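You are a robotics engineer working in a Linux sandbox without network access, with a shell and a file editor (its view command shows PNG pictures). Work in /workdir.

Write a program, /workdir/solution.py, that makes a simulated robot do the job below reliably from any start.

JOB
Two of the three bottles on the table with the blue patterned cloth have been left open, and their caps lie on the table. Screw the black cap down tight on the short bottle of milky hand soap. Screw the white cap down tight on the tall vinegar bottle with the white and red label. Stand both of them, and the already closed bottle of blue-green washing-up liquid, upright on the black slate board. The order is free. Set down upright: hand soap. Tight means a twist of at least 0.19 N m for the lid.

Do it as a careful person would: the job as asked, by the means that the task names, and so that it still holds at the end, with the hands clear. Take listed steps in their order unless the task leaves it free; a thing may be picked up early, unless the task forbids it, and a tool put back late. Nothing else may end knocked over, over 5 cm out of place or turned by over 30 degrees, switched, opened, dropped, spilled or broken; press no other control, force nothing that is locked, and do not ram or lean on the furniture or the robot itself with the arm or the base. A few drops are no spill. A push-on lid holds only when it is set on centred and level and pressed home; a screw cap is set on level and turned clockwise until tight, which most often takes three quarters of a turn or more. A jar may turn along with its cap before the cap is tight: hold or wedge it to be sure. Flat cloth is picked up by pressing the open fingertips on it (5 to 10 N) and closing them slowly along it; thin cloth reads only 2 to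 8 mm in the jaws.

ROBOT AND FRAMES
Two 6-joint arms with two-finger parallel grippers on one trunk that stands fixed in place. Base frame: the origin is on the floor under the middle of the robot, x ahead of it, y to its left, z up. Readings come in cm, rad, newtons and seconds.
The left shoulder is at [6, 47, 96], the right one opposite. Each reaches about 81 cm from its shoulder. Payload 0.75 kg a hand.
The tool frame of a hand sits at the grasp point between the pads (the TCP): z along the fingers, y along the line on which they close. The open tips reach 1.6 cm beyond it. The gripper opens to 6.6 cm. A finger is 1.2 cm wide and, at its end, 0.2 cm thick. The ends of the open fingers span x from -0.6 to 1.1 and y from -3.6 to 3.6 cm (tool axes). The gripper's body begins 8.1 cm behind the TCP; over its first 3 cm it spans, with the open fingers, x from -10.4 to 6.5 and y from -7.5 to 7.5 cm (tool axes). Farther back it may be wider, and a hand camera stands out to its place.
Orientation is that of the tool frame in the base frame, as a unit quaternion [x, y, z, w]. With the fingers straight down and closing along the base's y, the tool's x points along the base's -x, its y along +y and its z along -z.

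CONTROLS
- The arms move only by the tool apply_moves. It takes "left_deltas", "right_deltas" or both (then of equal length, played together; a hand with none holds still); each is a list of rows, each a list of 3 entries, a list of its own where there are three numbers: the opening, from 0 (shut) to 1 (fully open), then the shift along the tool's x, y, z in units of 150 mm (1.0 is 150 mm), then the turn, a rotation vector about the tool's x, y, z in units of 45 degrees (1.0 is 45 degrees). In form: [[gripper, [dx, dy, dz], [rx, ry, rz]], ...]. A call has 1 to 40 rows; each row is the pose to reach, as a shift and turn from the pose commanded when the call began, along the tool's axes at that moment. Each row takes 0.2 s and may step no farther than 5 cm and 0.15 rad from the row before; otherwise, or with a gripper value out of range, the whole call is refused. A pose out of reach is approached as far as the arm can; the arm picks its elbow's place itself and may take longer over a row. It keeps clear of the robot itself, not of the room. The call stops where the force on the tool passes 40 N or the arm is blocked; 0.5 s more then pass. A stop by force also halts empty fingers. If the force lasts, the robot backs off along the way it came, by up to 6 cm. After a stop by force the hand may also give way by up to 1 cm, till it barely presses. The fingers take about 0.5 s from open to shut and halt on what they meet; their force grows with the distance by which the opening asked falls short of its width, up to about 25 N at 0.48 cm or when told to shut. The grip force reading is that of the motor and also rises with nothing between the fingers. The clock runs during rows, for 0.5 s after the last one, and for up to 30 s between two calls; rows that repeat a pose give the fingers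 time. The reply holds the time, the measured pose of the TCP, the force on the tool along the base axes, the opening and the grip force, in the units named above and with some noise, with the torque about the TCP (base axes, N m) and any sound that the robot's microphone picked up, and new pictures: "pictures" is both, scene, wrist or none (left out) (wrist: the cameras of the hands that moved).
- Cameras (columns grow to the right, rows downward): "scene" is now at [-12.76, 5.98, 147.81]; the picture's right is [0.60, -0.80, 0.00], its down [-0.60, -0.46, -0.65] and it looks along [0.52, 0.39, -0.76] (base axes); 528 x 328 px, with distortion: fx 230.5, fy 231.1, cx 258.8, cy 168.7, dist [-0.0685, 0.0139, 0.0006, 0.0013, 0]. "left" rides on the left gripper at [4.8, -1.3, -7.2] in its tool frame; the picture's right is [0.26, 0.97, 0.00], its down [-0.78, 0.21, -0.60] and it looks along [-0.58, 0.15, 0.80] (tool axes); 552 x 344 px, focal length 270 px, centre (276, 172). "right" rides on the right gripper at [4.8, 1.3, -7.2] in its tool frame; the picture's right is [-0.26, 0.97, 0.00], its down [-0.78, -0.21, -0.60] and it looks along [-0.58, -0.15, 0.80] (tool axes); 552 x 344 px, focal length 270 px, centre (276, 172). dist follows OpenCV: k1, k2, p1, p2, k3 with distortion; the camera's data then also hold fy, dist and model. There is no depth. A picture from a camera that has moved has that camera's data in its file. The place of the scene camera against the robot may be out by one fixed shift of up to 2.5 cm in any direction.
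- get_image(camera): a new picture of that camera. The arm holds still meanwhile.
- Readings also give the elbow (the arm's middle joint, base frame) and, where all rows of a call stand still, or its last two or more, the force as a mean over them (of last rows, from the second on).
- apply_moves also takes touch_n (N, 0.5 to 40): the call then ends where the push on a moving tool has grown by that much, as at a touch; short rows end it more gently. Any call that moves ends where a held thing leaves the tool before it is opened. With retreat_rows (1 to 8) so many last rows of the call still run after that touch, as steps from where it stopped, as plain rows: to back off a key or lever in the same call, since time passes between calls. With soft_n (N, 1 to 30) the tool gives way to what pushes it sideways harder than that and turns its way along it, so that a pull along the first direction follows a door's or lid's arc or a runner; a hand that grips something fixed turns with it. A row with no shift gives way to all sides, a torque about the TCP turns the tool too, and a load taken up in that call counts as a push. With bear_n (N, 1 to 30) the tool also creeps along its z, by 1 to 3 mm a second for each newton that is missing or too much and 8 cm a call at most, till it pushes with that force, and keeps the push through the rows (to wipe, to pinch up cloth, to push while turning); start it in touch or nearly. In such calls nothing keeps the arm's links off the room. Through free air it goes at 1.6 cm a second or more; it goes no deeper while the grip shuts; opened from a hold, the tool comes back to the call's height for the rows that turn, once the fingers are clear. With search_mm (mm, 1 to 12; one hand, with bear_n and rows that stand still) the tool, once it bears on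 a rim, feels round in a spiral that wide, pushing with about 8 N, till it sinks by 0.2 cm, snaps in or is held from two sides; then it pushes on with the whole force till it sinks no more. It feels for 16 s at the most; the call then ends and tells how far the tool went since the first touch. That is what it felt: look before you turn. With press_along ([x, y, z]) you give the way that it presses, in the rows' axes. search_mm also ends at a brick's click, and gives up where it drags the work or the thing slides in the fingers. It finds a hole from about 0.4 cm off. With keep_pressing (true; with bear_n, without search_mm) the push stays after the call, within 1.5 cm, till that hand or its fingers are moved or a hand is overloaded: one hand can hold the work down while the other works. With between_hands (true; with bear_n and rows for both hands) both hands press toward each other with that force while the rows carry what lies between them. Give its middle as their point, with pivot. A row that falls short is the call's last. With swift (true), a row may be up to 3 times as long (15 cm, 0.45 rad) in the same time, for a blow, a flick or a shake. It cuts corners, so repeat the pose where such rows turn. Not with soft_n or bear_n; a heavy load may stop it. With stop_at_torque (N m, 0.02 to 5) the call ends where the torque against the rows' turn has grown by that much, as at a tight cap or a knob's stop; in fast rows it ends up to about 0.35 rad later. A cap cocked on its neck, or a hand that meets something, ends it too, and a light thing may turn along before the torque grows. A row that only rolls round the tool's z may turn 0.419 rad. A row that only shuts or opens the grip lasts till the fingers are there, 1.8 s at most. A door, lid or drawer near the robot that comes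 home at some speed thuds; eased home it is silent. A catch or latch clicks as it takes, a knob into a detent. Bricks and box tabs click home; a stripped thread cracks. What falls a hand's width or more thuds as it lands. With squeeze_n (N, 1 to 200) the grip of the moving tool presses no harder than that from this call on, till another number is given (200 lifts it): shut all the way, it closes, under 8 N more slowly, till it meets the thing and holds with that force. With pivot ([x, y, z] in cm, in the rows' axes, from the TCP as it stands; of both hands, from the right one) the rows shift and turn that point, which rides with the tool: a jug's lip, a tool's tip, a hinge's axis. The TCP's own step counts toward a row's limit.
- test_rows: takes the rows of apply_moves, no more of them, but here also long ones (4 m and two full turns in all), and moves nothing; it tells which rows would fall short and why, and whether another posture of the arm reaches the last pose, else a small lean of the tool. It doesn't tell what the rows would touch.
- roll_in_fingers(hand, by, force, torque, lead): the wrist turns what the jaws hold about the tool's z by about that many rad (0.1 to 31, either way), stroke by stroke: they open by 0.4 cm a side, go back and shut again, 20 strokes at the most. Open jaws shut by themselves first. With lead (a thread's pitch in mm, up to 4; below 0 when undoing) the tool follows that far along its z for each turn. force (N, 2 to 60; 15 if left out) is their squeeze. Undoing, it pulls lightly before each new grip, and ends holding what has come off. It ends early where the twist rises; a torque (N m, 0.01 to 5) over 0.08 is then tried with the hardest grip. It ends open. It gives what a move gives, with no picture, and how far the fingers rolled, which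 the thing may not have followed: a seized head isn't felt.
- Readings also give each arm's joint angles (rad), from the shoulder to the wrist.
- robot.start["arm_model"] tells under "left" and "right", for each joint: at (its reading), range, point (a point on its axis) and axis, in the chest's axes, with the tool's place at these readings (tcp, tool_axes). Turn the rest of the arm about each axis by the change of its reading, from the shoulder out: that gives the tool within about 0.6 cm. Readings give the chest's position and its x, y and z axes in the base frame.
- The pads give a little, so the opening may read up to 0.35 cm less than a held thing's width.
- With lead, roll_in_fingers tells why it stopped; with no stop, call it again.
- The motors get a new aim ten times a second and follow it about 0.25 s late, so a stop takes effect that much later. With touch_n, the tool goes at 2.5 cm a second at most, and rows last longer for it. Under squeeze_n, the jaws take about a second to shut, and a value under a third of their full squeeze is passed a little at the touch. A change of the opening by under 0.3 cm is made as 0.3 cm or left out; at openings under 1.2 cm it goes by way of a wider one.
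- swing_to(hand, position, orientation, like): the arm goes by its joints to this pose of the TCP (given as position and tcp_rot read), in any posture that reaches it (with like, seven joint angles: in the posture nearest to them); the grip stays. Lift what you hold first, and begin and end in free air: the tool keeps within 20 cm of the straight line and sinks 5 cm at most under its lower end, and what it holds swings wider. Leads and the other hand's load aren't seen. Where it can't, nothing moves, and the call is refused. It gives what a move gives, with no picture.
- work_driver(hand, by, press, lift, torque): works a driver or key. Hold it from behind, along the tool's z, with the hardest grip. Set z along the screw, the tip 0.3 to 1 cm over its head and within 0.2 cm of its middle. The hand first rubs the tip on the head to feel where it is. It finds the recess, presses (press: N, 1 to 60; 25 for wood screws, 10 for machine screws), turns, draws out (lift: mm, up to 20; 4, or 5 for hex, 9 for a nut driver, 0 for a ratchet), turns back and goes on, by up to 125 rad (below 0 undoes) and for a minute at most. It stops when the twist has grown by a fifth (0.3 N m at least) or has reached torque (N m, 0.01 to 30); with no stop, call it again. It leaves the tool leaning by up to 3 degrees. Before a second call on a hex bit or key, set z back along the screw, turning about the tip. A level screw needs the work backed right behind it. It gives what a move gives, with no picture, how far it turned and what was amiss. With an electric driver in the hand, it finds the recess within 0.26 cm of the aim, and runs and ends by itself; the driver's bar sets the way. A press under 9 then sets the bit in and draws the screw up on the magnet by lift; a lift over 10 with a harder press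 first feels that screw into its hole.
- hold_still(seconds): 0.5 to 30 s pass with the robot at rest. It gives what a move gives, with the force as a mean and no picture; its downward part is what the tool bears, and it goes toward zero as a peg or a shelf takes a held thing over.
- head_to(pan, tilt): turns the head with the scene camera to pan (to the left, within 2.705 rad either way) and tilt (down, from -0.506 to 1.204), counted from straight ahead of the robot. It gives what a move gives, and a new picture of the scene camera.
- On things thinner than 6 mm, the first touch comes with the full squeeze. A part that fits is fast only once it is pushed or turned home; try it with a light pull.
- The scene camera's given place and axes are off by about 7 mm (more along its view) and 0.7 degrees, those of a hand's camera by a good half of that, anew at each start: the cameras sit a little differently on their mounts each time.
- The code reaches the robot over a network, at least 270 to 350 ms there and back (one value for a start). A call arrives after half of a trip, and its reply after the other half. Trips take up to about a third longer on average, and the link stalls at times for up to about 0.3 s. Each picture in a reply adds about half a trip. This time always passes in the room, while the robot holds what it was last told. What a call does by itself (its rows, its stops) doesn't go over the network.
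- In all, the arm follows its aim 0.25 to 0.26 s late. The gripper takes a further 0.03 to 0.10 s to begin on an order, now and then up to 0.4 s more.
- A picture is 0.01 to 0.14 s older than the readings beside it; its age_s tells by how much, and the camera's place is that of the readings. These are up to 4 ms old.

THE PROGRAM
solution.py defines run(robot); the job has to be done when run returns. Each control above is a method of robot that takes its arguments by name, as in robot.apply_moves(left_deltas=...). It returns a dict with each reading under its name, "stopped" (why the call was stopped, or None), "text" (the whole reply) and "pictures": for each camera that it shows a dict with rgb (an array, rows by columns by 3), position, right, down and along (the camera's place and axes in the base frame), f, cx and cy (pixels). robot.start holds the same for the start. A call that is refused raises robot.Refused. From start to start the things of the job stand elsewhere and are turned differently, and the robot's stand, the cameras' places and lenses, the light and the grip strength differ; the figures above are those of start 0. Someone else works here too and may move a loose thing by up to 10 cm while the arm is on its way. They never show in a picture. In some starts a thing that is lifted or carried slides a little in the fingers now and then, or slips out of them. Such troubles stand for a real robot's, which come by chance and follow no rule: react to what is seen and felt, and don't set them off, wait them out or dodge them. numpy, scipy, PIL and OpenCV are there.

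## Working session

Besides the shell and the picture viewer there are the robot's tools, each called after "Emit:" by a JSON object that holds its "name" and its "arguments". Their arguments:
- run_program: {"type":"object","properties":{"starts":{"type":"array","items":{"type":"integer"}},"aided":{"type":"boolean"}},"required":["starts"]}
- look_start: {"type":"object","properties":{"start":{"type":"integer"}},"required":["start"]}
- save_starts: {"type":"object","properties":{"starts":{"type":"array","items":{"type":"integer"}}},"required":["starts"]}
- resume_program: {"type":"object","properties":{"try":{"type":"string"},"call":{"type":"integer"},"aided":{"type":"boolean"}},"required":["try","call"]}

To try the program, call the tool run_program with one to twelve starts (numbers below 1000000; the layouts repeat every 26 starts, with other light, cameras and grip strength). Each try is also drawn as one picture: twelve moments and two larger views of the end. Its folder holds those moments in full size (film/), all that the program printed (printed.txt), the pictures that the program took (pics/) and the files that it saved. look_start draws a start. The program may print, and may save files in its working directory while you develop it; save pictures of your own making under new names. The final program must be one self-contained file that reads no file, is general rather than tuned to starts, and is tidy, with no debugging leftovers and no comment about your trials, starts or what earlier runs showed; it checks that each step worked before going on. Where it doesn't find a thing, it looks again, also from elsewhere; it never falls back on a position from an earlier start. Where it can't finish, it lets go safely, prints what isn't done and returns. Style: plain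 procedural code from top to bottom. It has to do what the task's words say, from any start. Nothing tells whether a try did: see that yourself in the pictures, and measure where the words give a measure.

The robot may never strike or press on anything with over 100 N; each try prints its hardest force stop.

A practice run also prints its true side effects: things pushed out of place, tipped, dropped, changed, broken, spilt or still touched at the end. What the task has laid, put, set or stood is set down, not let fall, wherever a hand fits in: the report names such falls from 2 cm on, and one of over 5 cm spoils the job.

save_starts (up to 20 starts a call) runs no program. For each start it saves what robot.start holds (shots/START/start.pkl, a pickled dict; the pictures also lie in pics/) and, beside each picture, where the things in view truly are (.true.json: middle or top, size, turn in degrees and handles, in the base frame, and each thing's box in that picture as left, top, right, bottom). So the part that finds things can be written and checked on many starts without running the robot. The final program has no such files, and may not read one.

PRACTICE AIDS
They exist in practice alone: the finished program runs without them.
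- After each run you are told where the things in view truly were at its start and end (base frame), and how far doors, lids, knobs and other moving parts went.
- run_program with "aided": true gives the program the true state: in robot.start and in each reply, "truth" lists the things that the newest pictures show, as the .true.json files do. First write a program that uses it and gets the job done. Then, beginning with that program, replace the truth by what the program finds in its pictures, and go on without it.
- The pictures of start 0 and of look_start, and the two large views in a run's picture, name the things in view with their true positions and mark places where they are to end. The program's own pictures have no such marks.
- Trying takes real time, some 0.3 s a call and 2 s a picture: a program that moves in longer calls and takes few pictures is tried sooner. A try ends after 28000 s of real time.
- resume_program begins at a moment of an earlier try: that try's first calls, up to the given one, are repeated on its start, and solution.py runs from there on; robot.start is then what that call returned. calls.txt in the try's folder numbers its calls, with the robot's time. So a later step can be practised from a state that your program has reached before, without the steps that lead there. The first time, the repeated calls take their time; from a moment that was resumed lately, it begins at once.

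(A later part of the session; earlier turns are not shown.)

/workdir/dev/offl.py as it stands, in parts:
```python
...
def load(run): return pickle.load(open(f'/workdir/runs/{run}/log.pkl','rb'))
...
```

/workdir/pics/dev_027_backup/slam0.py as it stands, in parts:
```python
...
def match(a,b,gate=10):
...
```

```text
[156 434s]   descended [-0.05 -0.05 -0.04] 
[157 435s] gripped white cap 2.81 [0.04 0.01 1.75] 
[161 453s] confirm vinegar [ 0.5  -0.37  0.  ] 0.64 1 [ 0.5  -0.37  0.  ] 0.63 
[163 456s] confirm vinegar [ 0.61 -0.83  0.  ] 0.55 1 [ 0.6  -0.82  0.  ] 0.54 
[165 460s] gripped vinegar 4.72 [-0.26  0.21 14.11] 
== checkpoint 165 held
[167 462s] held cap [-0.11 -0.04  0.04  0.01] 
[167 462s] top vinegar [-0.27  0.17  0.12  0.  ] 0.55 
[171 468s]   descended [-0.03 -0.08  0.27] 
[172 472s] set vinegar [0.47 0.09 0.93]  
[175 476s] top vinegar [ 0.52 -0.01  0.38 -0.  ] 0.58 
[175 476s] cap on neck vinegar  
[179 482s]   descended [ 0.   -0.01 -0.03] 
[180 484s] regripped vinegar 2.81 
   [181] stopped: stopped in row 34 (right hand): the torque grew by the amount asked; the commanded pose is now the measured one
[186 499s] tighten [0.33 0.32 0.33 0.5  0.34] 2.77 
[186 499s] turned vinegar 4.99 0.42 [-0.61  0.28 27.08]  
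The white cap is tight: the twist reads 0.42 N m after 0.79 turns.
== checkpoint 190 step
[192 518s] move vinegar right 0.30 [ 37.01 -15.05   0.35] [47.51  4.45  0.35] 9.31 
[194 529s] confirm vinegar [-0.16  0.41 -0.  ] 0.63 2 [0.19 0.46 0.  ] 0.64 
[196 532s] confirm vinegar [ 0.46  0.53 -0.  ] 0.60 2 [1.07 1.89 0.  ] 0.67 
[198 536s] gripped vinegar 2.03 [ 0.05  0.07 22.71] 
[201 542s] carry vinegar 2.03 [-0.05 -0.01  0.31] 
[202 545s] carry vinegar 2.03 [-0.05  0.24 -0.13] 
[204 548s]   descended [ 0.12 -0.08  0.13] 
[205 551s] down vinegar [ 0.17 -0.05 -0.05] 2.03 
[208 557s] confirm vinegar [-0.37  0.36  0.  ] 0.63 2 [2.18 2.41 0.  ] 0.65 
== checkpoint 208 step
[242 665s] slate [59.5  5.5] 0.00 0.54 
[242 665s]    before [0.52] 
[242 665s] found hand soap [57.17  5.33 76.78] 0.46 2.97 
[242 665s] found vinegar [47.38  4.98 76.78] 0.51 1.88 
[242 665s] found washing-up liquid [66.99  6.03 76.78] 0.30 1.67 
Done.
real 1435 [(188, 1190), (54, 127)]

start 608351: the program ran to its end; ended at 630 s after 234 calls; force stops 0; side effects: none; picture: runs/034_start608351/film.png
truly, at the start (base frame, cm): washing-up liquid bottle middle [30.1, 12.0, 84.8], turned 43.0 degrees; slate board middle [62.7, 8.7, 75.8], turned 7.0 degrees; hand soap bottle middle [37.0, 24.0, 82.8], turned 0.0 degrees; vinegar cleaner bottle middle [29.9, 0.1, 88.3], turned 114.0 degrees; lid middle [30.1, 12.0, 94.2], turned 43.0 degrees; lid middle [27.0, 27.0, 75.7], turned 0.0 degrees
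truly, at the end (base frame, cm): washing-up liquid bottle middle [69.0, 9.9, 86.6], turned 51.0 degrees; slate board middle [62.7, 8.7, 75.8], turned 7.0 degrees; hand soap bottle middle [59.7, 8.7, 84.6], turned 25.0 degrees; vinegar cleaner bottle middle [51.4, 6.8, 90.1], turned 135.0 degrees
  ] 0.64 
[132 366s] gripped vinegar 2.08 [ 0.15  0.03 22.78] 
[135 372s] carry vinegar 2.08 [0.05 0.28 0.32] 
[136 374s] carry vinegar 2.08 [-0.03 -0.13  0.23] 
[138 377s]   descended [ 0.04  0.09 -0.01] 
[139 380s] down vinegar [0.16 0.22 0.01] 2.08 
[142 385s] confirm vinegar [-0.49 -0.28  0.  ] 0.69 2 [-0.46 -0.29  0.  ] 0.72 
== checkpoint 142 step
[143 392s] work cost vinegar 4.54 None 
[143 392s] cap vinegar right 
[145 400s] confirm white cap [ 0.09 -0.18  0.  ] 1.00 1 [ 0.09 -0.19  0.  ] 1.00 
[150 407s]   descended [ 0.08  0.01 -0.01] 
[151 409s] gripped white cap 2.79 [ 0.05 -0.04  1.79] 
[155 422s] confirm vinegar [-0.13 -0.46  0.  ] 0.59 1 [-0.09 -0.59  0.  ] 0.61 
[157 425s] confirm vinegar [-0.05 -0.82  0.  ] 0.55 1 [-0.03 -0.8   0.  ] 0.59 
[159 429s] gripped vinegar 4.91 [-0.01  0.25 13.93] 
== checkpoint 159 held
[161 431s] held cap [-0.07 -0.04  0.08 -0.  ] 
[161 431s] top vinegar [ 0.07 -0.41  0.02  0.  ] 0.60 
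[165 437s]   descended [ 0.05  0.01 -0.  ] 
[166 441s] set vinegar [0.28 0.17 0.53]  
[167 444s] set vinegar [0.78 0.21 0.8 ]  
[170 448s] top vinegar [ 0.15 -0.1   0.14  0.  ] 0.47 
[170 448s] cap on neck vinegar  
[174 454s]   descended [-0.07 -0.09  0.  ] 
[175 455s] regripped vinegar 2.79 
   [176] stopped: stopped in row 34 (right hand): the torque grew by the amount asked; the commanded pose is now the measured one
[180 469s] tighten [0.32 0.33 0.5  0.58] 2.79 
[180 469s] turned vinegar 4.91 0.54 [-0.5   0.14 27.17]  
The white cap is tight: the twist reads 0.54 N m after 0.78 turns.
== checkpoint 184 step
[186 484s] move vinegar left 0.30 [ 36.69 -14.58  -0.7 ] [51.69  7.92 -0.17] 13.01 
[188 495s] confirm vinegar [ 0.19 -0.28  0.  ] 0.64 2 [ 0.19 -0.28  0.  ] 0.64 
[190 498s] confirm vinegar [ 0.64 -0.64  0.  ] 0.56 2 [ 0.65 -0.64  0.  ] 0.57 
[192 503s] gripped vinegar 2.10 [ 0.   -0.07 22.74] 
[195 508s] carry vinegar 2.10 [ 0.02 -0.14  0.67] 
[196 512s] carry vinegar 2.10 [-0.06  0.25  0.7 ] 
[197 513s] carry vinegar 2.10 [ 0.06 -0.    0.03] 
[199 516s]   descended [-0.08  0.01 -0.01] 
[200 518s] down vinegar [-0.1  -0.14 -0.06] 2.10 
[203 524s] confirm vinegar [ 0.33 -0.15  0.  ] 0.53 2 [ 1.99 -0.13  0.  ] 0.54 
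== checkpoint 203 step
[234 630s] slate [63. 10.] 7.50 0.52 
[234 630s]    before [0.51] 
[234 630s] found hand soap [59.94  9.55 76.83] 0.42 3.17 
[234 630s] found vinegar [51.78  7.5  76.83] 0.53 2.58 
[234 630s] found washing-up liquid [69.15 10.66 76.83] 0.30 2.68 
Done.
real 1368 [(181, 1141), (53, 128)]

start 277740: the program ran to its end; ended at 623 s after 230 calls; force stops 0; side effects: none; picture: runs/034_start277740/film.png
truly, at the start (base frame, cm): washing-up liquid bottle middle [39.2, 15.2, 84.8], turned -70.0 degrees; slate board middle [63.8, 12.6, 75.8], turned -174.0 degrees; hand soap bottle middle [37.0, 29.0, 82.8], turned 0.0 degrees; vinegar cleaner bottle middle [28.9, 3.4, 88.3], turned -179.0 degrees; lid middle [39.2, 15.2, 94.2], turned -70.0 degrees; lid middle [27.0, 32.0, 75.7], turned 0.0 degrees
truly, at the end (base frame, cm): washing-up liquid bottle middle [72.3, 14.7, 86.6], turned -60.0 degrees; slate board middle [63.8, 12.6, 75.8], turned -174.0 degrees; hand soap bottle middle [61.7, 12.2, 84.6], turned -9.0 degrees; vinegar cleaner bottle middle [53.3, 12.0, 90.1], turned 173.0 degrees; lid middle [53.3, 12.0, 103.0], turned 162.0 degrees
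gar [0.02 0.15 0.  ] 0.90 2 [0.02 0.14 0.  ] 0.90 
[130 365s] confirm vinegar [0.02 0.14 0.  ] 1.01 2 [0.03 0.13 0.  ] 0.99 
[132 369s] gripped vinegar 2.11 [-0.02 -0.03 22.94] 
[135 374s] carry vinegar 2.11 [ 0.07 -0.2   0.25] 
[137 377s]   descended [-0.01  0.03 -0.  ] 
[138 380s] down vinegar [-0.02 -0.    0.16] 2.11 
[141 385s] confirm vinegar [0.17 0.22 0.  ] 1.02 2 [0.16 0.2  0.  ] 0.94 
== checkpoint 141 step
[142 390s] work cost vinegar 4.58 None 
[142 390s] cap vinegar left 
[144 396s] confirm white cap [-0.05 -0.07  0.  ] 1.00 1 [-0.05 -0.07  0.  ] 1.00 
[149 404s]   descended [ 0.05 -0.   -0.04] 
[150 406s] gripped white cap 2.83 [ 0.07 -0.14  1.8 ] 
[154 419s] confirm vinegar [0.07 0.3  0.  ] 0.99 1 [0.06 0.3  0.  ] 0.98 
[156 422s] confirm vinegar [0.11 0.31 0.  ] 0.99 1 [0.11 0.3  0.  ] 0.99 
[158 426s] gripped vinegar 4.86 [ 0.15 -0.31 14.16] 
== checkpoint 158 held
[160 429s] held cap [ 0.03  0.04  0.13 -0.02] 
[160 429s] top vinegar [0.09 0.26 0.05 0.  ] 0.58 
[164 435s]   descended [-0.01  0.02  0.08] 
[165 439s] set vinegar [ 0.27 -0.27  0.77]  
[168 443s] top vinegar [ 0.28 -0.19  0.44  0.  ] 0.45 
[168 443s] cap on neck vinegar  
[172 449s]   descended [-0.02  0.08  0.01] 
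[173 451s] regripped vinegar 2.81 
   [174] stopped: stopped in row 34 (left hand): the torque grew by the amount asked; the commanded pose is now the measured one
[177 466s] tighten [0.3  0.36 0.53] 2.81 
[177 466s] turned vinegar 4.83 0.45 [ 0.06  0.14 27.14]  
The white cap is tight: the twist reads 0.45 N m after 0.77 turns.
== checkpoint 181 step
[183 484s] move vinegar left 0.30 [30.69 11.07 -1.57] [53.19 11.07 -1.57] 8.30 
[185 493s] confirm vinegar [-0.2   0.11  0.  ] 0.73 2 [-0.21  0.11  0.  ] 0.71 
[187 496s] confirm vinegar [-0.12  0.15 -0.  ] 0.76 2 [-0.11  0.14 -0.  ] 0.80 
[189 500s] gripped vinegar 2.08 [-0.02 -0.1  22.64] 
[191 505s] carry vinegar 2.05 [-0.09  0.09  0.22] 
[192 508s] carry vinegar 2.05 [ 0.06 -0.04 -0.09] 
[193 509s] carry vinegar 2.05 [ 0.02  0.03 -0.14] 
[195 512s]   descended [ 0.11 -0.04  0.17] 
[196 514s] down vinegar [ 0.1  -0.1   0.96] 2.05 
[199 520s] confirm vinegar [-0.2   1.15  0.  ] 0.68 2 [-0.06  1.28  0.  ] 0.95 
== checkpoint 199 step
[230 623s] slate [64.  13.5] 6.00 0.53 
[230 623s]    before [0.53] 
[230 623s] found hand soap [61.48 12.32 76.82] 0.47 2.46 
[230 623s] found vinegar [53.28 12.18 76.82] 0.45 3.20 
[230 623s] found washing-up liquid [72.2  14.69 76.82] 0.32 2.59 
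Done.
real 1406 [(177, 1144), (53, 129)]

start 843126: the program ran to its end; ended at 779 s after 281 calls; force stops 0; side effects: none; picture: runs/034_start843126/film.png
truly, at the start (base frame, cm): washing-up liquid bottle middle [30.6, 6.4, 84.8], turned -15.0 degrees; slate board middle [59.0, 5.0, 75.8], turned 0.0 degrees; hand soap bottle middle [37.0, 19.0, 82.8], turned 0.0 degrees; vinegar cleaner bottle middle [28.6, -6.1, 88.3], turned 81.0 degrees; lid middle [30.6, 6.4, 94.2], turned -15.0 degrees; lid middle [27.0, -12.0, 75.7], turned 0.0 degrees; lid middle [27.0, 22.0, 75.7], turned 0.0 degrees
truly, at the end (base frame, cm): washing-up liquid bottle middle [67.1, 7.0, 86.6], turned 6.0 degrees; slate board middle [59.0, 5.0, 75.8], turned 0.0 degrees; hand soap bottle middle [56.2, 4.9, 84.6], turned -10.0 degrees; vinegar cleaner bottle middle [47.0, 4.6, 90.1], turned 81.0 degrees
0.08  0.  ] 0.70 2 [-0.24 -0.09  0.  ] 0.71 
[178 509s] confirm vinegar [-0.19 -0.12  0.  ] 0.69 2 [-0.21 -0.12  0.  ] 0.67 
[180 513s] gripped vinegar 2.12 [ 0.08  0.07 22.96] 
[183 519s] carry vinegar 2.12 [0.04 0.37 0.25] 
[184 520s] carry vinegar 2.12 [-0.02 -0.02  0.04] 
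[186 523s]   descended [ 0.03  0.01 -0.15] 
[187 526s] down vinegar [0.12 0.16 0.18] 2.12 
[190 532s] confirm vinegar [-0.21 -0.52  0.  ] 0.45 2 [ 4.46 -1.31 -0.  ] 0.46 
== checkpoint 190 step
[191 539s] work cost vinegar 8.27 None 
[191 539s] cap vinegar right 
[193 547s] confirm white cap [-0.01 -0.22 -0.  ] 1.00 1 [-0.01 -0.21 -0.  ] 1.00 
[198 554s]   descended [-0.03  0.16 -0.01] 
[199 556s] gripped white cap 2.78 [0.1  0.29 1.78] 
[203 573s] confirm vinegar [ 0.6 -0.9  0. ] 0.67 1 [ 0.64 -0.94  0.  ] 0.69 
[205 576s] confirm vinegar [ 0.93 -1.47  0.  ] 0.60 1 [ 1.  -1.6  0. ] 0.58 
[207 581s] gripped vinegar 4.97 [-0.27  0.16 14.15] 
== checkpoint 207 held
[209 583s] held cap [ 0.05 -0.05  0.03 -0.  ] 
[209 583s] top vinegar [ 0.48 -0.2   0.13  0.  ] 0.63 
[213 589s]   descended [-0.    0.01  0.41] 
[214 592s] set vinegar [ 0.33 -0.03  0.75]  
[217 597s] top vinegar [0.39 0.05 0.32 0.  ] 0.57 
[217 597s] cap on neck vinegar  
[221 603s]   descended [-0.07  0.09 -0.04] 
[222 605s] regripped vinegar 2.78 
   [223] stopped: stopped in row 34 (right hand): the torque grew by the amount asked; the commanded pose is now the measured one
[226 618s] tighten [0.32 0.33 0.76] 2.81 
[226 618s] turned vinegar 4.75 0.55 [-0.35 -0.   27.13]  
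The white cap is tight: the twist reads 0.55 N m after 0.76 turns.
== checkpoint 230 step
[232 637s] move vinegar right 0.30 [ 37.5  -15.23   0.35] [48.    4.27  0.35] 8.72 
[234 647s] confirm vinegar [ 0.41  0.05 -0.  ] 0.61 2 [ 0.45  0.06 -0.  ] 0.63 
[236 650s] confirm vinegar [0.75 0.09 0.  ] 0.59 2 [0.96 0.56 0.  ] 0.63 
[238 654s] gripped vinegar 2.00 [ 0.07  0.04 22.84] 
[241 660s] carry vinegar 2.00 [-0.18 -0.02  0.44] 
[242 663s] carry vinegar 2.00 [ 0.08  0.09 -0.32] 
[244 666s]   descended [ 0.   -0.    0.21] 
[245 668s] down vinegar [0.02 0.11 0.06] 2.00 
[248 674s] confirm vinegar [-0.52 -0.04  0.  ] 0.62 2 [-0.52 -0.03  0.  ] 0.66 
== checkpoint 248 step
[281 779s] slate [59.5  5. ] 0.00 0.63 
[281 779s]    before [0.63] 
[281 779s] found hand soap [56.58  4.66 76.79] 0.48 2.96 
[281 779s] found vinegar [47.71  4.47 76.79] 0.56 2.21 
[281 779s] found washing-up liquid [67.54  6.56 76.79] 0.33 1.14 
Done.
real 1646 [(211, 1344), (70, 155)]

start 5309: the program ran to its end; ended at 607 s after 225 calls; force stops 0; side effects: none; picture: runs/034_start5309/film.png
truly, at the start (base frame, cm): washing-up liquid bottle middle [30.9, -5.0, 84.8], turned 122.0 degrees; slate board middle [62.3, -5.2, 75.8], turned -179.0 degrees; hand soap bottle middle [42.0, 14.0, 82.8], turned 0.0 degrees; vinegar cleaner bottle middle [40.3, -6.9, 88.3], turned -78.0 degrees; lid middle [30.9, -5.0, 94.2], turned 122.0 degrees; lid middle [32.0, 17.0, 75.7], turned 0.0 degrees; lid middle [32.0, -17.0, 75.7], turned 0.0 degrees
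truly, at the end (base frame, cm): washing-up liquid bottle middle [66.7, -5.1, 86.6], turned 103.0 degrees; slate board middle [62.3, -5.2, 75.8], turned -179.0 degrees; hand soap bottle middle [58.6, -2.7, 84.6], turned 11.0 degrees; vinegar cleaner bottle middle [51.3, -6.1, 90.1], turned -83.0 degrees
firm vinegar [-0.17  0.3   0.  ] 0.97 2 [-0.18  0.28  0.  ] 0.92 
[123 348s] gripped vinegar 2.08 [ 0.04  0.03 22.75] 
[126 354s] carry vinegar 2.08 [ 0.2  -0.19  0.8 ] 
[127 356s] carry vinegar 2.08 [-0.08  0.46  0.3 ] 
[129 358s]   descended [-0.03 -0.29  0.38] 
[130 361s] down vinegar [ 0.01 -0.52 -0.01] 2.08 
[133 366s] confirm vinegar [ 0.08 -0.17  0.  ] 0.81 2 [ 0.08 -0.17  0.  ] 0.81 
== checkpoint 133 step
[134 374s] work cost vinegar 0.71 None 
[134 374s] cap vinegar right 
[136 379s] confirm white cap [-0.02  0.09  0.  ] 1.00 1 [-0.02  0.09  0.  ] 1.00 
[141 387s]   descended [0.12 0.15 0.04] 
[142 389s] gripped white cap 2.83 [0.07 0.13 1.81] 
[147 409s] confirm vinegar [ 0.05 -0.29  0.  ] 0.92 1 [ 0.05 -0.27 -0.  ] 0.92 
[149 412s] confirm vinegar [ 0.14 -0.21  0.  ] 0.97 1 [ 0.13 -0.22  0.  ] 0.97 
[151 416s] gripped vinegar 4.84 [ 0.4   0.2  14.22] 
== checkpoint 151 held
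[153 418s] held cap [-0.01 -0.01  0.14  0.01] 
[153 418s] top vinegar [-0.1  -0.18  0.06 -0.  ] 0.59 
[157 425s]   descended [0.04 0.01 0.1 ] 
[158 428s] set vinegar [0.57 0.17 0.67]  
[161 432s] top vinegar [0.33 0.05 0.37 0.  ] 0.55 
[161 432s] cap on neck vinegar  
[165 438s]   descended [-0.06  0.08 -0.  ] 
[166 440s] regripped vinegar 2.78 
   [167] stopped: stopped in row 33 (right hand): the torque grew by the amount asked; the commanded pose is now the measured one
[171 456s] tighten [0.24 0.33 0.39 0.61] 2.81 
[171 456s] turned vinegar 4.82 0.50 [-0.36  0.01 27.15]  
The white cap is tight: the twist reads 0.50 N m after 0.77 turns.
== checkpoint 175 step
[177 471s] move vinegar right 0.30 [25.24 -8.96  1.4 ] [50.74 -5.96  1.4 ] 10.51 
[179 479s] confirm vinegar [-0.01 -0.4   0.  ] 0.76 2 [-0.03 -0.41 -0.  ] 0.75 
[181 482s] confirm vinegar [-0.09 -0.33 -0.  ] 0.86 2 [-0.09 -0.29 -0.  ] 0.86 
[183 487s] gripped vinegar 2.08 [ 0.02  0.09 22.86] 
[185 491s] carry vinegar 2.08 [-0.11  0.   -0.04] 
[186 494s] carry vinegar 2.05 [ 0.05  0.15 -0.1 ] 
[187 496s] carry vinegar 2.05 [-0.03 -0.11  0.05] 
[189 499s]   descended [0.01 0.05 0.16] 
[190 501s] down vinegar [0.08 0.19 0.07] 2.05 
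[193 506s] confirm vinegar [ 0.02 -0.29  0.  ] 0.69 2 [ 0.02 -0.29  0.  ] 0.69 
== checkpoint 193 step
[225 607s] slate [62.  -4.5] 0.00 0.61 
[225 607s]    before [0.61] 
[225 607s] found hand soap [58.05 -2.31 76.91] 0.50 1.11 
[225 607s] found vinegar [50.81 -6.04 76.91] 0.47 2.46 
[225 607s] found washing-up liquid [66.34 -4.92 76.91] 0.27 2.28 
Done.
real 1126 [(174, 905), (51, 105)]

start 366582: the program ran to its end; ended at 618 s after 229 calls; force stops 0; side effects: none; picture: runs/034_start366582/film.png
truly, at the start (base frame, cm): washing-up liquid bottle middle [39.2, 15.2, 84.8], turned -70.0 degrees; slate board middle [63.8, 12.6, 75.8], turned -174.0 degrees; hand soap bottle middle [37.0, 29.0, 82.8], turned 0.0 degrees; vinegar cleaner bottle middle [28.9, 3.4, 88.3], turned -179.0 degrees; lid middle [39.2, 15.2, 94.2], turned -70.0 degrees; lid middle [27.0, 32.0, 75.7], turned 0.0 degrees
truly, at the end (base frame, cm): washing-up liquid bottle middle [70.8, 13.5, 86.6], turned -60.0 degrees; slate board middle [63.8, 12.6, 75.8], turned -174.0 degrees; hand soap bottle middle [61.5, 12.6, 84.6], turned 10.0 degrees; vinegar cleaner bottle middle [53.1, 11.0, 90.1], turned 180.0 degrees; lid middle [53.1, 11.0, 103.0], turned 169.0 degrees
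irm vinegar [0.15 0.08 0.  ] 0.90 2 [0.17 0.07 0.  ] 0.92 
[128 358s] confirm vinegar [0.07 0.04 0.  ] 1.04 2 [0.08 0.04 0.  ] 1.02 
[130 362s] gripped vinegar 2.10 [ 0.05 -0.1  22.82] 
[133 368s] carry vinegar 2.10 [0.01 0.01 0.33] 
[135 370s]   descended [-0.01 -0.   -0.06] 
[136 373s] down vinegar [-0.03 -0.06  0.02] 2.10 
[139 378s] confirm vinegar [0.07 0.28 0.  ] 0.90 2 [0.07 0.27 0.  ] 0.94 
== checkpoint 139 step
[140 383s] work cost vinegar 4.63 None 
[140 383s] cap vinegar left 
[142 390s] confirm white cap [-0.08 -0.08  0.  ] 1.00 1 [-0.08 -0.08  0.  ] 1.00 
[147 397s]   descended [0.03 0.09 0.07] 
[148 399s] gripped white cap 2.83 [ 0.07 -0.09  1.91] 
[152 412s] confirm vinegar [0.12 0.53 0.  ] 0.99 1 [0.12 0.53 0.  ] 0.99 
[154 415s] confirm vinegar [0.16 0.51 0.  ] 1.00 1 [0.13 0.51 0.  ] 1.00 
[156 419s] gripped vinegar 4.85 [ 0.15 -0.26 14.18] 
== checkpoint 156 held
[158 422s] held cap [ 0.08  0.05 -0.3  -0.04] 
[158 422s] top vinegar [-0.    0.46 -0.09 -0.  ] 0.56 
[162 428s]   descended [ 0.03 -0.03  0.11] 
[163 431s] set vinegar [ 0.3  -0.27  0.81]  
[166 436s] top vinegar [ 0.32 -0.3   0.46  0.  ] 0.56 
[166 436s] cap on neck vinegar  
[170 441s]   descended [-0.04  0.06  0.17] 
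[171 443s] regripped vinegar 2.79 
   [172] stopped: stopped in row 34 (left hand): the torque grew by the amount asked; the commanded pose is now the measured one
[175 458s] tighten [0.31 0.33 0.6 ] 2.79 
[175 458s] turned vinegar 4.77 0.46 [ 0.04  0.23 27.24]  
The white cap is tight: the twist reads 0.46 N m after 0.76 turns.
== checkpoint 179 step
[181 477s] move vinegar left 0.30 [30.56 11.06 -1.57] [53.06 11.06 -1.57] 9.05 
[183 485s] confirm vinegar [-0.03  0.13 -0.  ] 0.66 2 [-0.04  0.14 -0.  ] 0.67 
[185 488s] confirm vinegar [0.1  0.14 0.  ] 0.76 2 [0.13 0.14 0.  ] 0.79 
[187 492s] gripped vinegar 2.08 [ 0.12 -0.05 22.69] 
[190 498s] carry vinegar 2.04 [-0.05  0.1   0.22] 
[191 500s] carry vinegar 2.04 [ 0.14 -0.06 -0.14] 
[192 502s] carry vinegar 2.04 [ 0.03  0.04 -0.06] 
[194 504s]   descended [-0.02  0.02 -0.04] 
[195 507s] down vinegar [-0.06 -0.11  0.6 ] 2.04 
[198 512s] confirm vinegar [-0.03  0.16  0.  ] 0.93 2 [-0.06  0.15 -0.  ] 0.92 
== checkpoint 198 step
[229 618s] slate [64.  13.5] 6.00 0.51 
[229 618s]    before [0.49] 
[229 618s] found hand soap [61.36 12.62 76.88] 0.41 3.20 
[229 618s] found vinegar [53.02 11.13 76.88] 0.51 2.89 
[229 618s] found washing-up liquid [70.62 13.39 76.88] 0.27 2.39 
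Done.
real 1323 [(176, 1072), (53, 120)]

start 999113: the program ran to its end; ended at 647 s after 236 calls; force stops 0; side effects: none; picture: runs/034_start999113/film.png
truly, at the start (base frame, cm): washing-up liquid bottle middle [36.6, 1.7, 84.8], turned -33.0 degrees; slate board middle [59.0, 0.0, 75.8], turned 0.0 degrees; hand soap bottle middle [37.0, 14.0, 82.8], turned 0.0 degrees; vinegar cleaner bottle middle [28.0, -6.6, 88.3], turned 179.0 degrees; lid middle [36.6, 1.7, 94.2], turned -33.0 degrees; lid middle [27.0, 17.0, 75.7], turned 0.0 degrees; lid middle [27.0, -17.0, 75.7], turned 0.0 degrees
truly, at the end (base frame, cm): washing-up liquid bottle middle [63.7, 1.0, 86.6], turned -24.0 degrees; slate board middle [59.0, 0.0, 75.8], turned 0.0 degrees; hand soap bottle middle [55.2, -1.1, 84.6], turned 5.0 degrees; vinegar cleaner bottle middle [47.2, 2.1, 90.1], turned 172.0 degrees
[0.14 0.08 0.  ] 0.92 2 [0.15 0.08 0.  ] 0.87 
[132 385s] confirm vinegar [0.05 0.04 0.  ] 1.06 2 [0.06 0.04 0.  ] 1.05 
[134 390s] gripped vinegar 2.13 [-0.03  0.08 22.7 ] 
[137 395s] carry vinegar 2.13 [ 0.14 -0.01  0.46] 
[139 398s]   descended [-0.12 -0.07  0.03] 
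[140 400s] down vinegar [-0.18 -0.11 -0.1 ] 2.13 
[143 405s] confirm vinegar [ 0.2 -0.1  0. ] 0.96 2 [ 0.2 -0.1  0. ] 0.87 
== checkpoint 143 step
[144 410s] work cost vinegar 3.46 None 
[144 410s] cap vinegar right 
[146 415s] confirm white cap [-0.11 -0.06  0.  ] 1.00 1 [-0.11 -0.05  0.  ] 1.00 
[151 423s]   descended [0.07 0.06 0.03] 
[152 424s] gripped white cap 2.79 [0.02 0.12 1.84] 
[157 443s] confirm vinegar [ 0.04 -0.23  0.  ] 0.67 1 [ 0.05 -0.22  0.  ] 0.67 
[159 446s] confirm vinegar [-0.03 -0.21  0.  ] 0.89 1 [ 0.02 -0.22  0.  ] 0.88 
[161 450s] gripped vinegar 4.80 [ 0.3   0.11 14.15] 
== checkpoint 161 held
[163 452s] held cap [ 0.11 -0.06  0.11 -0.03] 
[163 452s] top vinegar [-0.07 -0.09 -0.01 -0.  ] 0.59 
[167 459s]   descended [-0.01 -0.03  0.01] 
[168 462s] set vinegar [0.27 0.   0.7 ]  
[171 467s] top vinegar [ 0.23  0.14  0.39 -0.  ] 0.57 
[171 467s] cap on neck vinegar  
[175 473s]   descended [ 0.   -0.03  0.19] 
[176 474s] regripped vinegar 2.79 
   [177] stopped: stopped in row 34 (right hand): the torque grew by the amount asked; the commanded pose is now the measured one
[180 486s] tighten [0.32 0.47 0.66] 2.79 
[180 486s] turned vinegar 4.80 0.56 [-0.34 -0.05 27.36]  
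The white cap is tight: the twist reads 0.56 N m after 0.76 turns.
== checkpoint 184 step
[186 502s] move vinegar left 0.65 [23.09 -6.3  -0.35] [47.09  2.7  -0.35] 12.35 
[188 513s] confirm vinegar [-0.31  0.15  0.  ] 0.97 2 [-0.32  0.18  0.  ] 0.97 
[190 516s] confirm vinegar [-0.3   0.22  0.  ] 1.02 2 [-0.3  0.2  0. ] 1.01 
[192 520s] gripped vinegar 2.16 [ 0.02  0.04 22.56] 
[195 526s] carry vinegar 2.16 [-0.06 -0.04  0.64] 
[196 529s] carry vinegar 2.13 [ 0.17 -0.25 -0.64] 
[197 531s] carry vinegar 2.13 [-0.19  0.15  0.2 ] 
[199 534s]   descended [ 0.18 -0.03  0.45] 
[200 536s] down vinegar [ 0.15 -0.24  0.47] 2.13 
[203 542s] confirm vinegar [-0.64  0.27  0.  ] 1.03 2 [-0.63  0.27  0.  ] 1.03 
== checkpoint 203 step
[236 647s] slate [59.  1.] 0.00 0.53 
[236 647s]    before [0.52] 
[236 647s] found hand soap [54.64 -0.42 76.78] 0.51 1.88 
[236 647s] found vinegar [46.8   2.73 76.78] 0.58 2.27 
[236 647s] found washing-up liquid [63.3   1.55 76.78] 0.35 2.15 
Done.
real 1170 [(182, 925), (54, 112)]

start 190275: the program ran to its end; ended at 615 s after 223 calls; force stops 0; side effects: none; picture: runs/034_start190275/film.png
truly, at the start (base frame, cm): washing-up liquid bottle middle [28.1, 2.5, 84.8], turned -65.0 degrees; slate board middle [60.7, -2.9, 75.8], turned 171.0 degrees; hand soap bottle middle [42.0, 14.0, 82.8], turned 0.0 degrees; vinegar cleaner bottle middle [32.2, -7.1, 88.3], turned 53.0 degrees; lid middle [28.1, 2.5, 94.2], turned -65.0 degrees; lid middle [32.0, 17.0, 75.7], turned 0.0 degrees; lid middle [32.0, -17.0, 75.7], turned 0.0 degrees
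truly, at the end (base frame, cm): washing-up liquid bottle middle [65.3, -3.2, 86.6], turned -55.0 degrees; slate board middle [60.7, -2.9, 75.8], turned 171.0 degrees; hand soap bottle middle [57.5, -1.0, 84.6], turned -3.0 degrees; vinegar cleaner bottle middle [47.7, -1.6, 90.1], turned 55.0 degrees
 2 [-0.02  0.28  0.  ] 0.73 
[120 354s] confirm vinegar [0.03 0.33 0.  ] 0.68 2 [0.03 0.33 0.  ] 0.65 
[122 358s] gripped vinegar 2.07 [-0.04 -0.04 22.83] 
[125 363s] carry vinegar 2.07 [ 0.07 -0.18  0.34] 
[127 366s]   descended [-0.15  0.01  0.24] 
[128 368s] down vinegar [-0.17 -0.1   0.03] 2.07 
[131 373s] confirm vinegar [-0.03  0.03  0.  ] 0.93 2 [-0.02  0.03  0.  ] 0.93 
== checkpoint 131 step
[132 378s] work cost vinegar 0.66 None 
[132 378s] cap vinegar right 
[134 383s] confirm white cap [ 0.04  0.13 -0.  ] 1.00 1 [ 0.04  0.13 -0.  ] 1.00 
[139 391s]   descended [-0.03 -0.14 -0.02] 
[140 393s] gripped white cap 2.82 [0.07 0.09 1.8 ] 
[145 413s] confirm vinegar [ 0.   -0.05  0.  ] 0.72 1 [ 0.03 -0.02  0.  ] 0.72 
[147 416s] confirm vinegar [-0.2  -0.13  0.  ] 0.84 1 [-0.2  -0.13  0.  ] 0.84 
[149 420s] gripped vinegar 4.90 [ 0.3   0.11 14.04] 
== checkpoint 149 held
[151 422s] held cap [ 0.14 -0.02  0.1  -0.  ] 
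[151 422s] top vinegar [ 0.05 -0.49  0.   -0.  ] 0.60 
[155 428s]   descended [-0.04  0.04  0.17] 
[156 431s] set vinegar [ 0.44 -0.04  0.74]  
[159 436s] top vinegar [ 0.24  0.18  0.3  -0.  ] 0.52 
[159 436s] cap on neck vinegar  
[163 442s]   descended [ 0.04 -0.03 -0.09] 
[164 444s] regripped vinegar 2.82 
   [165] stopped: stopped in row 34 (right hand): the torque grew by the amount asked; the commanded pose is now the measured one
[168 456s] tighten [0.31 0.35 0.54] 2.82 
[168 456s] turned vinegar 4.79 0.45 [-0.35  0.04 27.02]  
The white cap is tight: the twist reads 0.45 N m after 0.76 turns.
== checkpoint 172 step
[174 471s] move vinegar left 0.30 [24.89 -8.81 -0.35] [48.89 -1.31 -0.35] 13.31 
[176 482s] confirm vinegar [-0.42  0.15  0.  ] 0.67 2 [-0.64  0.26  0.  ] 0.67 
[178 485s] confirm vinegar [-0.75  0.31  0.  ] 0.67 2 [-0.74  0.31  0.  ] 0.69 
[180 489s] gripped vinegar 2.01 [ 0.1  -0.11 22.7 ] 
[183 495s] carry vinegar 2.01 [-0.16 -0.    0.83] 
[184 498s] carry vinegar 2.01 [-0.01 -0.19 -0.95] 
[185 500s] carry vinegar 2.01 [-0.02  0.24 -0.26] 
[187 502s]   descended [ 0.19 -0.07  0.36] 
[188 505s] down vinegar [ 0.11 -0.2   0.82] 2.01 
[191 511s] confirm vinegar [-0.77  0.34  0.  ] 0.48 2 [-1.32  0.55  0.  ] 0.62 
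== checkpoint 191 step
[223 615s] slate [60.5 -2. ] -7.50 0.58 
[223 615s]    before [0.58] 
[223 615s] found hand soap [57.29 -0.6  76.88] 0.48 2.49 
[223 615s] found vinegar [47.7  -1.21 76.88] 0.61 0.74 
[223 615s] found washing-up liquid [65.12 -2.72 76.88] 0.30 2.63 
Done.
real 1163 [(172, 927), (51, 102)]

start 524469: the program ran to its end; ended at 634 s after 235 calls; force stops 0; side effects: none; picture: runs/034_start524469/film.png
truly, at the start (base frame, cm): washing-up liquid bottle middle [37.2, 0.3, 84.8], turned 26.0 degrees; slate board middle [60.4, 1.7, 75.8], turned 175.0 degrees; hand soap bottle middle [37.0, 19.0, 82.8], turned 0.0 degrees; vinegar cleaner bottle middle [37.0, -9.0, 88.3], turned 0.0 degrees; lid middle [37.2, 0.3, 94.2], turned 26.0 degrees; lid middle [27.0, -12.0, 75.7], turned 0.0 degrees; lid middle [27.0, 22.0, 75.7], turned 0.0 degrees
truly, at the end (base frame, cm): washing-up liquid bottle middle [63.8, 3.5, 86.6], turned 48.0 degrees; slate board middle [60.4, 1.7, 75.8], turned 175.0 degrees; hand soap bottle middle [56.6, 1.1, 84.6], turned 30.0 degrees; vinegar cleaner bottle middle [49.7, 5.3, 90.1], turned -9.0 degrees
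3s] confirm vinegar [-0.16  0.08  0.  ] 0.72 2 [-0.17  0.09  0.  ] 0.71 
[132 366s] confirm vinegar [-0.13  0.09  0.  ] 0.76 2 [-0.12  0.1   0.  ] 0.71 
[134 371s] gripped vinegar 2.08 [ 0.05  0.06 22.9 ] 
[137 376s] carry vinegar 2.08 [ 0.13 -0.    0.61] 
[139 379s]   descended [-0.    0.09  0.07] 
[140 381s] down vinegar [0.1  0.06 0.07] 2.08 
[143 388s] confirm vinegar [-0.25 -0.12  0.  ] 0.75 2 [-0.28 -0.12  0.  ] 0.74 
== checkpoint 143 step
[144 394s] work cost vinegar 5.97 None 
[144 394s] cap vinegar right 
[146 404s] confirm white cap [ 0.1  -0.24  0.  ] 1.00 1 [ 0.1  -0.22  0.  ] 1.00 
[151 411s]   descended [-0.06 -0.12 -0.12] 
[152 413s] gripped white cap 2.78 [-0.   -0.09  1.66] 
[156 427s] confirm vinegar [-0.15 -0.41  0.  ] 0.90 1 [-0.13 -0.41  0.  ] 0.91 
[158 430s] confirm vinegar [-0.27 -0.37  0.  ] 0.56 1 [-0.95 -1.74  0.  ] 0.53 
[160 434s] gripped vinegar 4.83 [ 0.04  0.22 14.27] 
== checkpoint 160 held
[162 436s] held cap [-0.13 -0.05  0.18 -0.01] 
[162 436s] top vinegar [ 0.18 -0.17  0.08  0.  ] 0.59 
[166 442s]   descended [-0.04 -0.    0.22] 
[167 446s] set vinegar [0.3  0.05 0.67]  
[170 450s] top vinegar [ 0.24 -0.04  0.3  -0.  ] 0.46 
[170 450s] cap on neck vinegar  
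[174 456s]   descended [-0.07  0.    0.22] 
[175 458s] regripped vinegar 2.78 
   [176] stopped: stopped in row 34 (right hand): the torque grew by the amount asked; the commanded pose is now the measured one
[180 471s] tighten [0.3  0.32 0.42 0.54] 2.78 
[180 471s] turned vinegar 4.90 0.48 [-0.44  0.26 27.33]  
The white cap is tight: the twist reads 0.48 N m after 0.78 turns.
== checkpoint 184 step
[186 487s] move vinegar right 0.30 [ 36.29 -15.3    0.35] [49.79  4.2   0.35] 13.49 
[188 498s] confirm vinegar [-0.26  0.65  0.  ] 0.65 2 [-0.27  0.65  0.  ] 0.68 
[190 501s] confirm vinegar [-0.4   0.63  0.  ] 0.63 2 [-0.41  0.63  0.  ] 0.68 
[192 505s] gripped vinegar 2.11 [-0.02 -0.09 22.82] 
[195 511s] carry vinegar 2.11 [-0.    0.14  0.03] 
[196 514s] carry vinegar 2.11 [-0.1  -0.05 -0.26] 
[198 517s]   descended [0.15 0.18 0.67] 
[199 519s] down vinegar [0.2  0.19 0.05] 2.11 
[202 525s] confirm vinegar [ 0.27  0.72 -0.  ] 0.67 2 [ 0.26  0.7  -0.  ] 0.65 
== checkpoint 202 step
[235 633s] slate [60.5  2.5] -4.50 0.49 
[235 633s]    before [0.48] 
[235 633s] found hand soap [56.83  0.99 76.94] 0.49 1.96 
[235 633s] found vinegar [50.12  5.23 76.94] 0.45 1.64 
[235 633s] found washing-up liquid [64.17  3.38 76.94] 0.27 1.07 
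Done.
real 1360 [(181, 1123), (54, 115)]
```

```bash
cd /workdir; ls runs | tail -14; grep -n "Trouble" -B7 -A9 runs/034_*/printed.txt | cut -d: -f2- | cut -c1-170; grep -h "is tight" runs/034_*/printed.txt | awk '{printf "%s %s/%s; ",$2,$9,$13}'
```

```text
032_start51
033_start50
034_start12998
034_start190275
034_start277740
034_start366582
034_start455863
034_start524469
034_start5309
034_start608351
034_start731204
034_start843126
034_start90417
034_start999113
runs/034_start843126/printed.txt-22-== checkpoint 54 step
runs/034_start843126/printed.txt-23-[55 178s] work cost hand soap inf 23.46 
runs/034_start843126/printed.txt-24-[55 178s] move hand soap left 0.30 [37.56 18.8  -2.09] [39.06 15.8  -2.09] 23.46 
runs/034_start843126/printed.txt-25-[57 186s] confirm hand soap [-0.02  0.    0.  ] 0.72 1 [-0.02  0.    0.  ] 0.72 
runs/034_start843126/printed.txt-26-[59 190s] confirm hand soap [-0.02  0.1   0.  ] 0.68 1 [-0.02  0.1   0.  ] 0.68 
runs/034_start843126/printed.txt-27-[61 194s] gripped hand soap 2.16 [ 0.07  0.04 14.35] 
 stopped in row 5 (left hand): the held thing left the tool; the commanded pose is now the measured one
29:Trouble: the hand soap has slipped out of the left hand.
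runs/034_start843126/printed.txt-30-[62 196s] trouble  
runs/034_start843126/printed.txt-31-[101 313s] slate [59.5  5. ] 0.00 0.74 
runs/034_start843126/printed.txt-32-[101 313s]    before [0.74] 
runs/034_start843126/printed.txt-33-[101 313s] found hand soap [37.25 18.27 74.99] 0.45 -9.97 
runs/034_start843126/printed.txt-34-[101 313s] found vinegar [29.01 -6.24 74.99] 0.53 -16.49 
runs/034_start843126/printed.txt-35-[101 313s] found washing-up liquid [67.51  6.56 76.79] 0.41 1.14 
runs/034_start843126/printed.txt-36-[101 313s] found black cap [ 27.4  -12.15  74.99] 0.58 -17.10 
runs/034_start843126/printed.txt-37-[101 313s] found white cap [27.58 21.83 74.99] 0.56 -16.92 
runs/034_start843126/printed.txt-38-[101 313s] caps [('black cap', array([27.58, 21.83, 74.99]), np.float32(4.033128)), ('white cap', array([ 27.4 , -12.15,  74.99]), np.
black 0.35/0.80; white 0.42/0.79; black 0.47/0.75; white 0.45/0.76; black 0.49/0.76; white 0.45/0.77; black 0.57/0.76; white 0.46/0.76; black 0.47/0.77; white 0.44/0.77; black 0.53/0.77; white 0.48/0.78; black 0.50/0.80; white 0.50/0.77; black 0.53/0.76; white 0.54/0.78; black 0.46/0.75; white 0.42/0.80; black 0.51/0.76; white 0.55/0.76; black 0.48/0.76; white 0.45/0.80; black 0.49/0.78; white 0.56/0.76; 
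```

View /workdir/runs/034_start843126/film.png

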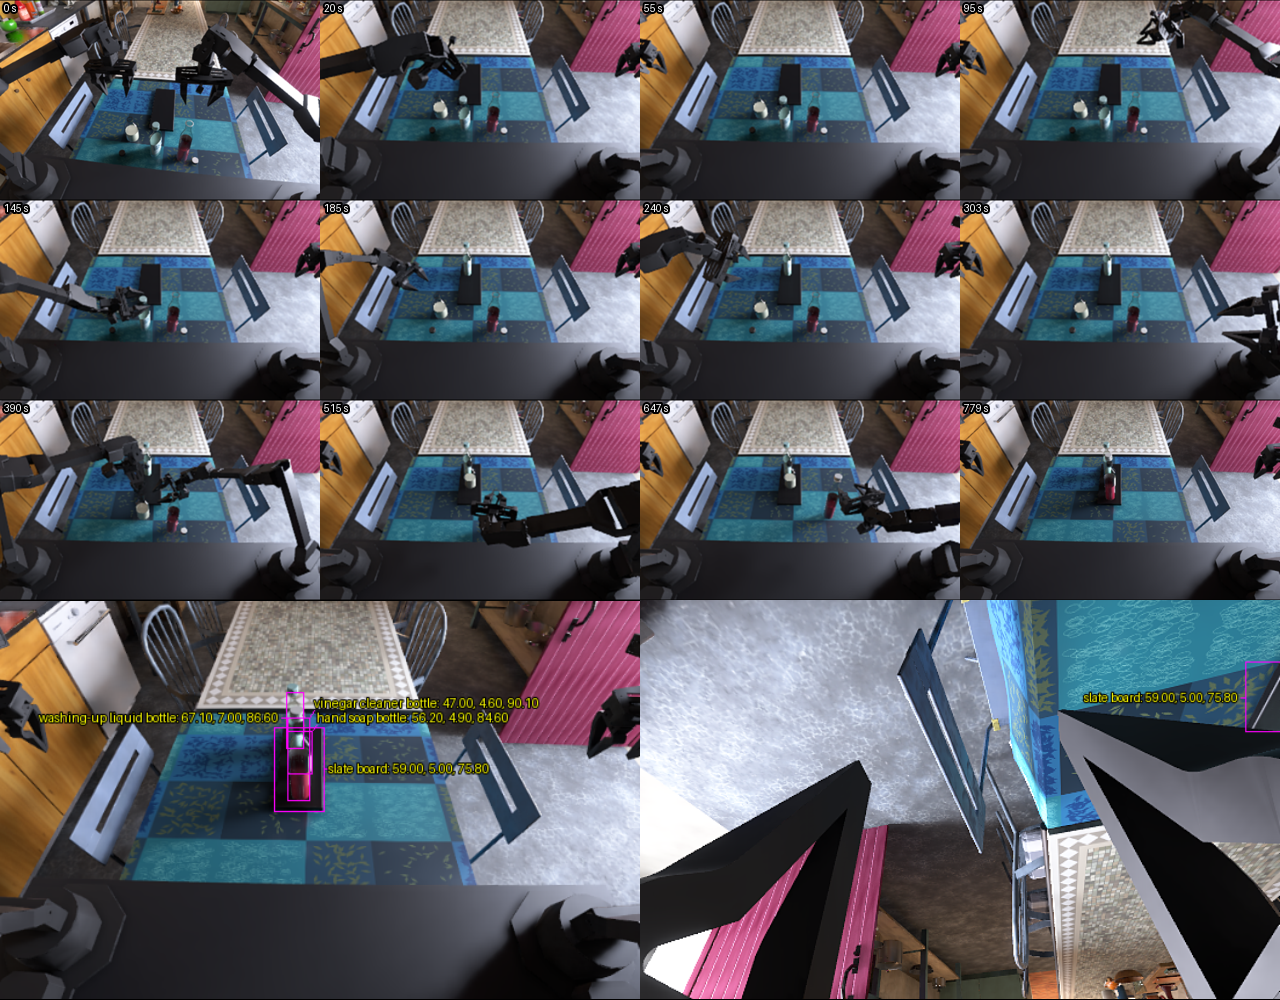

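```bash
cd /workdir; cat > dev/t_slide.py <<'E'
import glob,re,os,numpy as np,pickle,sys
rows={}
for r in sorted(glob.glob('runs/0*_start*')):
    if os.path.basename(r)[:3] not in sys.argv[1].split(','): continue
    capped=set(); cur=None
    for l in open(r+'/printed.txt'):
        m=re.match(r'\[(\d+) \d+s\] (turned|move|gripped|down) (hand soap|vinegar|washing-up liquid) (.*)',l)
        if m:
            n,k,name,rest=m.groups(); v=np.array(re.findall(r'-?\d+\.?\d*',rest),float)
            if k=='turned': capped.add(name)
            if k=='move': cur=[name,name in capped,rest.split()[0],v[0],v[3]]
            if k=='gripped' and cur and len(cur)==5: cur+=[v[0],v[3]]
            if k=='down' and cur:
                H={'hand soap':15.4 if cur[1] else 14.3,'vinegar':22.8,'washing-up liquid':18.3}[name]
                rows.setdefault((name,cur[1]),[]).append('%s:%s%.1f g%.2f z%.1f s%.1f'%(r.split('start')[1],cur[2][0],cur[4],cur[5],cur[6],v[2]+H-cur[6])); cur=None
        if 'slipped' in l and cur: rows.setdefault((cur[0],cur[1]),[]).append('%s:%s%.1f g%.2f z%.1f OUT'%(r.split('start')[1],cur[2][0],cur[4],cur[5],cur[6])); cur=None
for k,v in rows.items():
    big=[x for x in v if 'OUT' in x or float(x.split(' s')[1])>0.4]
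    print(k,len(v),'moves; slid/out:',big)
print(rows[('hand soap',False)])
E
python3 dev/t_slide.py 028,032,034
python3 - <<'E'
import pickle
for r,n in (('032_start39',60),('034_start843126',61),('034_start12998',None)):
    L=pickle.load(open(f'/workdir/runs/{r}/log.pkl','rb'))
    if n is None: continue
    for i in range(n-1,n+4):
        c,x,a=L[i]; print(r,i,c,x['time_s'],x['left_position'],x['left_finger_gap'],x['left_grip_force'],x['left_wrist_force'],(x.get('stopped') or '')[:60])
E
```

```text
('washing-up liquid', False) 36 moves; slid/out: ['26:l-1.6 g2.42 z17.1 s1.2', '27:r-0.3 g1.68 z16.9 s1.3', '28:l-0.5 g2.21 z16.9 s1.2', '29:l-1.2 g2.14 z16.9 s1.2', '30:l-1.6 g2.38 z17.1 s1.1', '31:r1.2 g2.37 z17.1 s1.3', '32:r1.1 g2.38 z17.1 s1.3', '33:l-1.2 g2.42 z17.1 s1.2', '34:l-0.3 g2.33 z17.0 s1.3', '35:l-0.5 g2.06 z16.9 s1.0', '36:l-0.7 g1.29 z16.9 s1.2', '37:l-0.5 g2.32 z17.0 s1.3']
('hand soap', False) 33 moves; slid/out: ['39:l-2.1 g2.13 z14.3 OUT', '41:l-1.9 g2.12 z14.3 s1.7', '843126:l-2.1 g2.16 z14.3 OUT']
('hand soap', True) 36 moves; slid/out: []
('vinegar', False) 35 moves; slid/out: []
('vinegar', True) 36 moves; slid/out: ['31:r0.3 g2.06 z23.0 s0.8', '32:r-0.2 g2.03 z22.8 s0.9', '39:r1.4 g2.13 z22.8 s1.1', '41:l-0.7 g2.04 z22.6 s1.0', '47:l-1.6 g2.05 z22.8 s0.5', '190275:l-0.3 g2.01 z22.7 s0.9', '277740:l-1.6 g2.08 z22.6 s1.1', '366582:l-1.6 g2.08 z22.7 s0.7', '999113:l-0.3 g2.16 z22.6 s0.7']
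['26:l-1.8 g2.11 z14.3 s0.0', '27:l-0.7 g2.16 z14.2 s0.0', '28:l-1.9 g2.08 z14.6 s0.0', '29:l-1.9 g2.06 z14.4 s0.0', '30:l-2.1 g2.10 z14.5 s0.0', '32:l-1.1 g2.11 z14.2 s0.0', '34:l-1.9 g2.11 z14.4 s-0.0', '35:l-2.1 g2.10 z14.5 s0.1', '36:l-1.9 g2.04 z14.3 s0.0', '37:l-2.1 g2.12 z14.1 s0.0', '38:l-0.7 g2.17 z14.1 s0.0', '39:l-2.1 g2.13 z14.3 OUT', '39:l-2.1 g2.13 z14.2 s-0.0', '40:l-1.9 g2.21 z14.3 s-0.0', '41:l-1.9 g2.12 z14.3 s1.7', '42:l-2.1 g2.14 z14.3 s0.0', '43:l-2.1 g2.15 z14.1 s0.0', '44:l-2.1 g2.14 z14.2 s-0.0', '45:l-2.1 g2.11 z14.4 s-0.0', '46:l-1.1 g2.15 z14.2 s-0.0', '47:l-1.9 g2.08 z14.6 s0.0', '50:l-2.1 g2.11 z14.4 s0.0', '51:r-0.5 g2.23 z14.3 s0.0', '12998:l-2.1 g2.15 z14.4 s0.1', '277740:l-1.9 g2.08 z14.3 s0.0', '366582:l-1.9 g2.12 z14.3 s0.0', '524469:l-2.1 g2.14 z14.3 s0.0', '608351:l-1.9 g2.10 z14.2 s-0.0', '731204:l-0.5 g2.07 z14.2 s0.0', '843126:l-2.1 g2.16 z14.3 OUT', '843126:l-2.1 g2.16 z14.4 s0.0', '90417:l-1.9 g2.10 z14.3 s0.0', '999113:l-2.1 g2.16 z14.2 s0.0']
032_start39 59 apply_moves 190.9 [36.47, 18.96, 88.93] 6.61 0.2 [3.7, 0.4, 5.3] 
032_start39 60 apply_moves 192.8 [36.39, 18.94, 88.78] 2.13 33.1 [2.1, 0.6, 4.9] 
032_start39 61 apply_moves 194.8 [36.21, 18.93, 91.31] 2.13 32.7 [-0.1, -0.3, -11.6] 
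032_start39 62 apply_moves 197.2 [36.53, 15.43, 92.8] 0.0 26.0 [-6.0, 0.4, 0.0] stopped in row 4 (left hand): the held thing left the tool; 
032_start39 63 apply_moves 198.7 [36.53, 15.43, 92.8] 0.0 25.7 [-0.4, 0.1, 0.3] 
034_start843126 60 apply_moves 191.8 [36.41, 19.06, 89.23] 6.6 0.1 [3.4, 0.0, 4.3] 
034_start843126 61 apply_moves 193.7 [36.38, 19.05, 89.17] 2.16 32.6 [2.5, 1.6, 3.9] 
034_start843126 62 apply_moves 196.3 [36.26, 19.01, 91.76] 0.0 25.1 [-3.7, 0.8, -0.3] stopped in row 5 (left hand): the held thing left the tool; 
034_start843126 63 apply_moves 197.8 [36.27, 19.01, 91.76] 0.0 26.3 [-3.5, 0.7, 0.7] 
034_start843126 64 apply_moves 201.5 [36.29, 19.0, 91.78] 0.0 25.7 [-1.9, 0.3, -0.9] 
```

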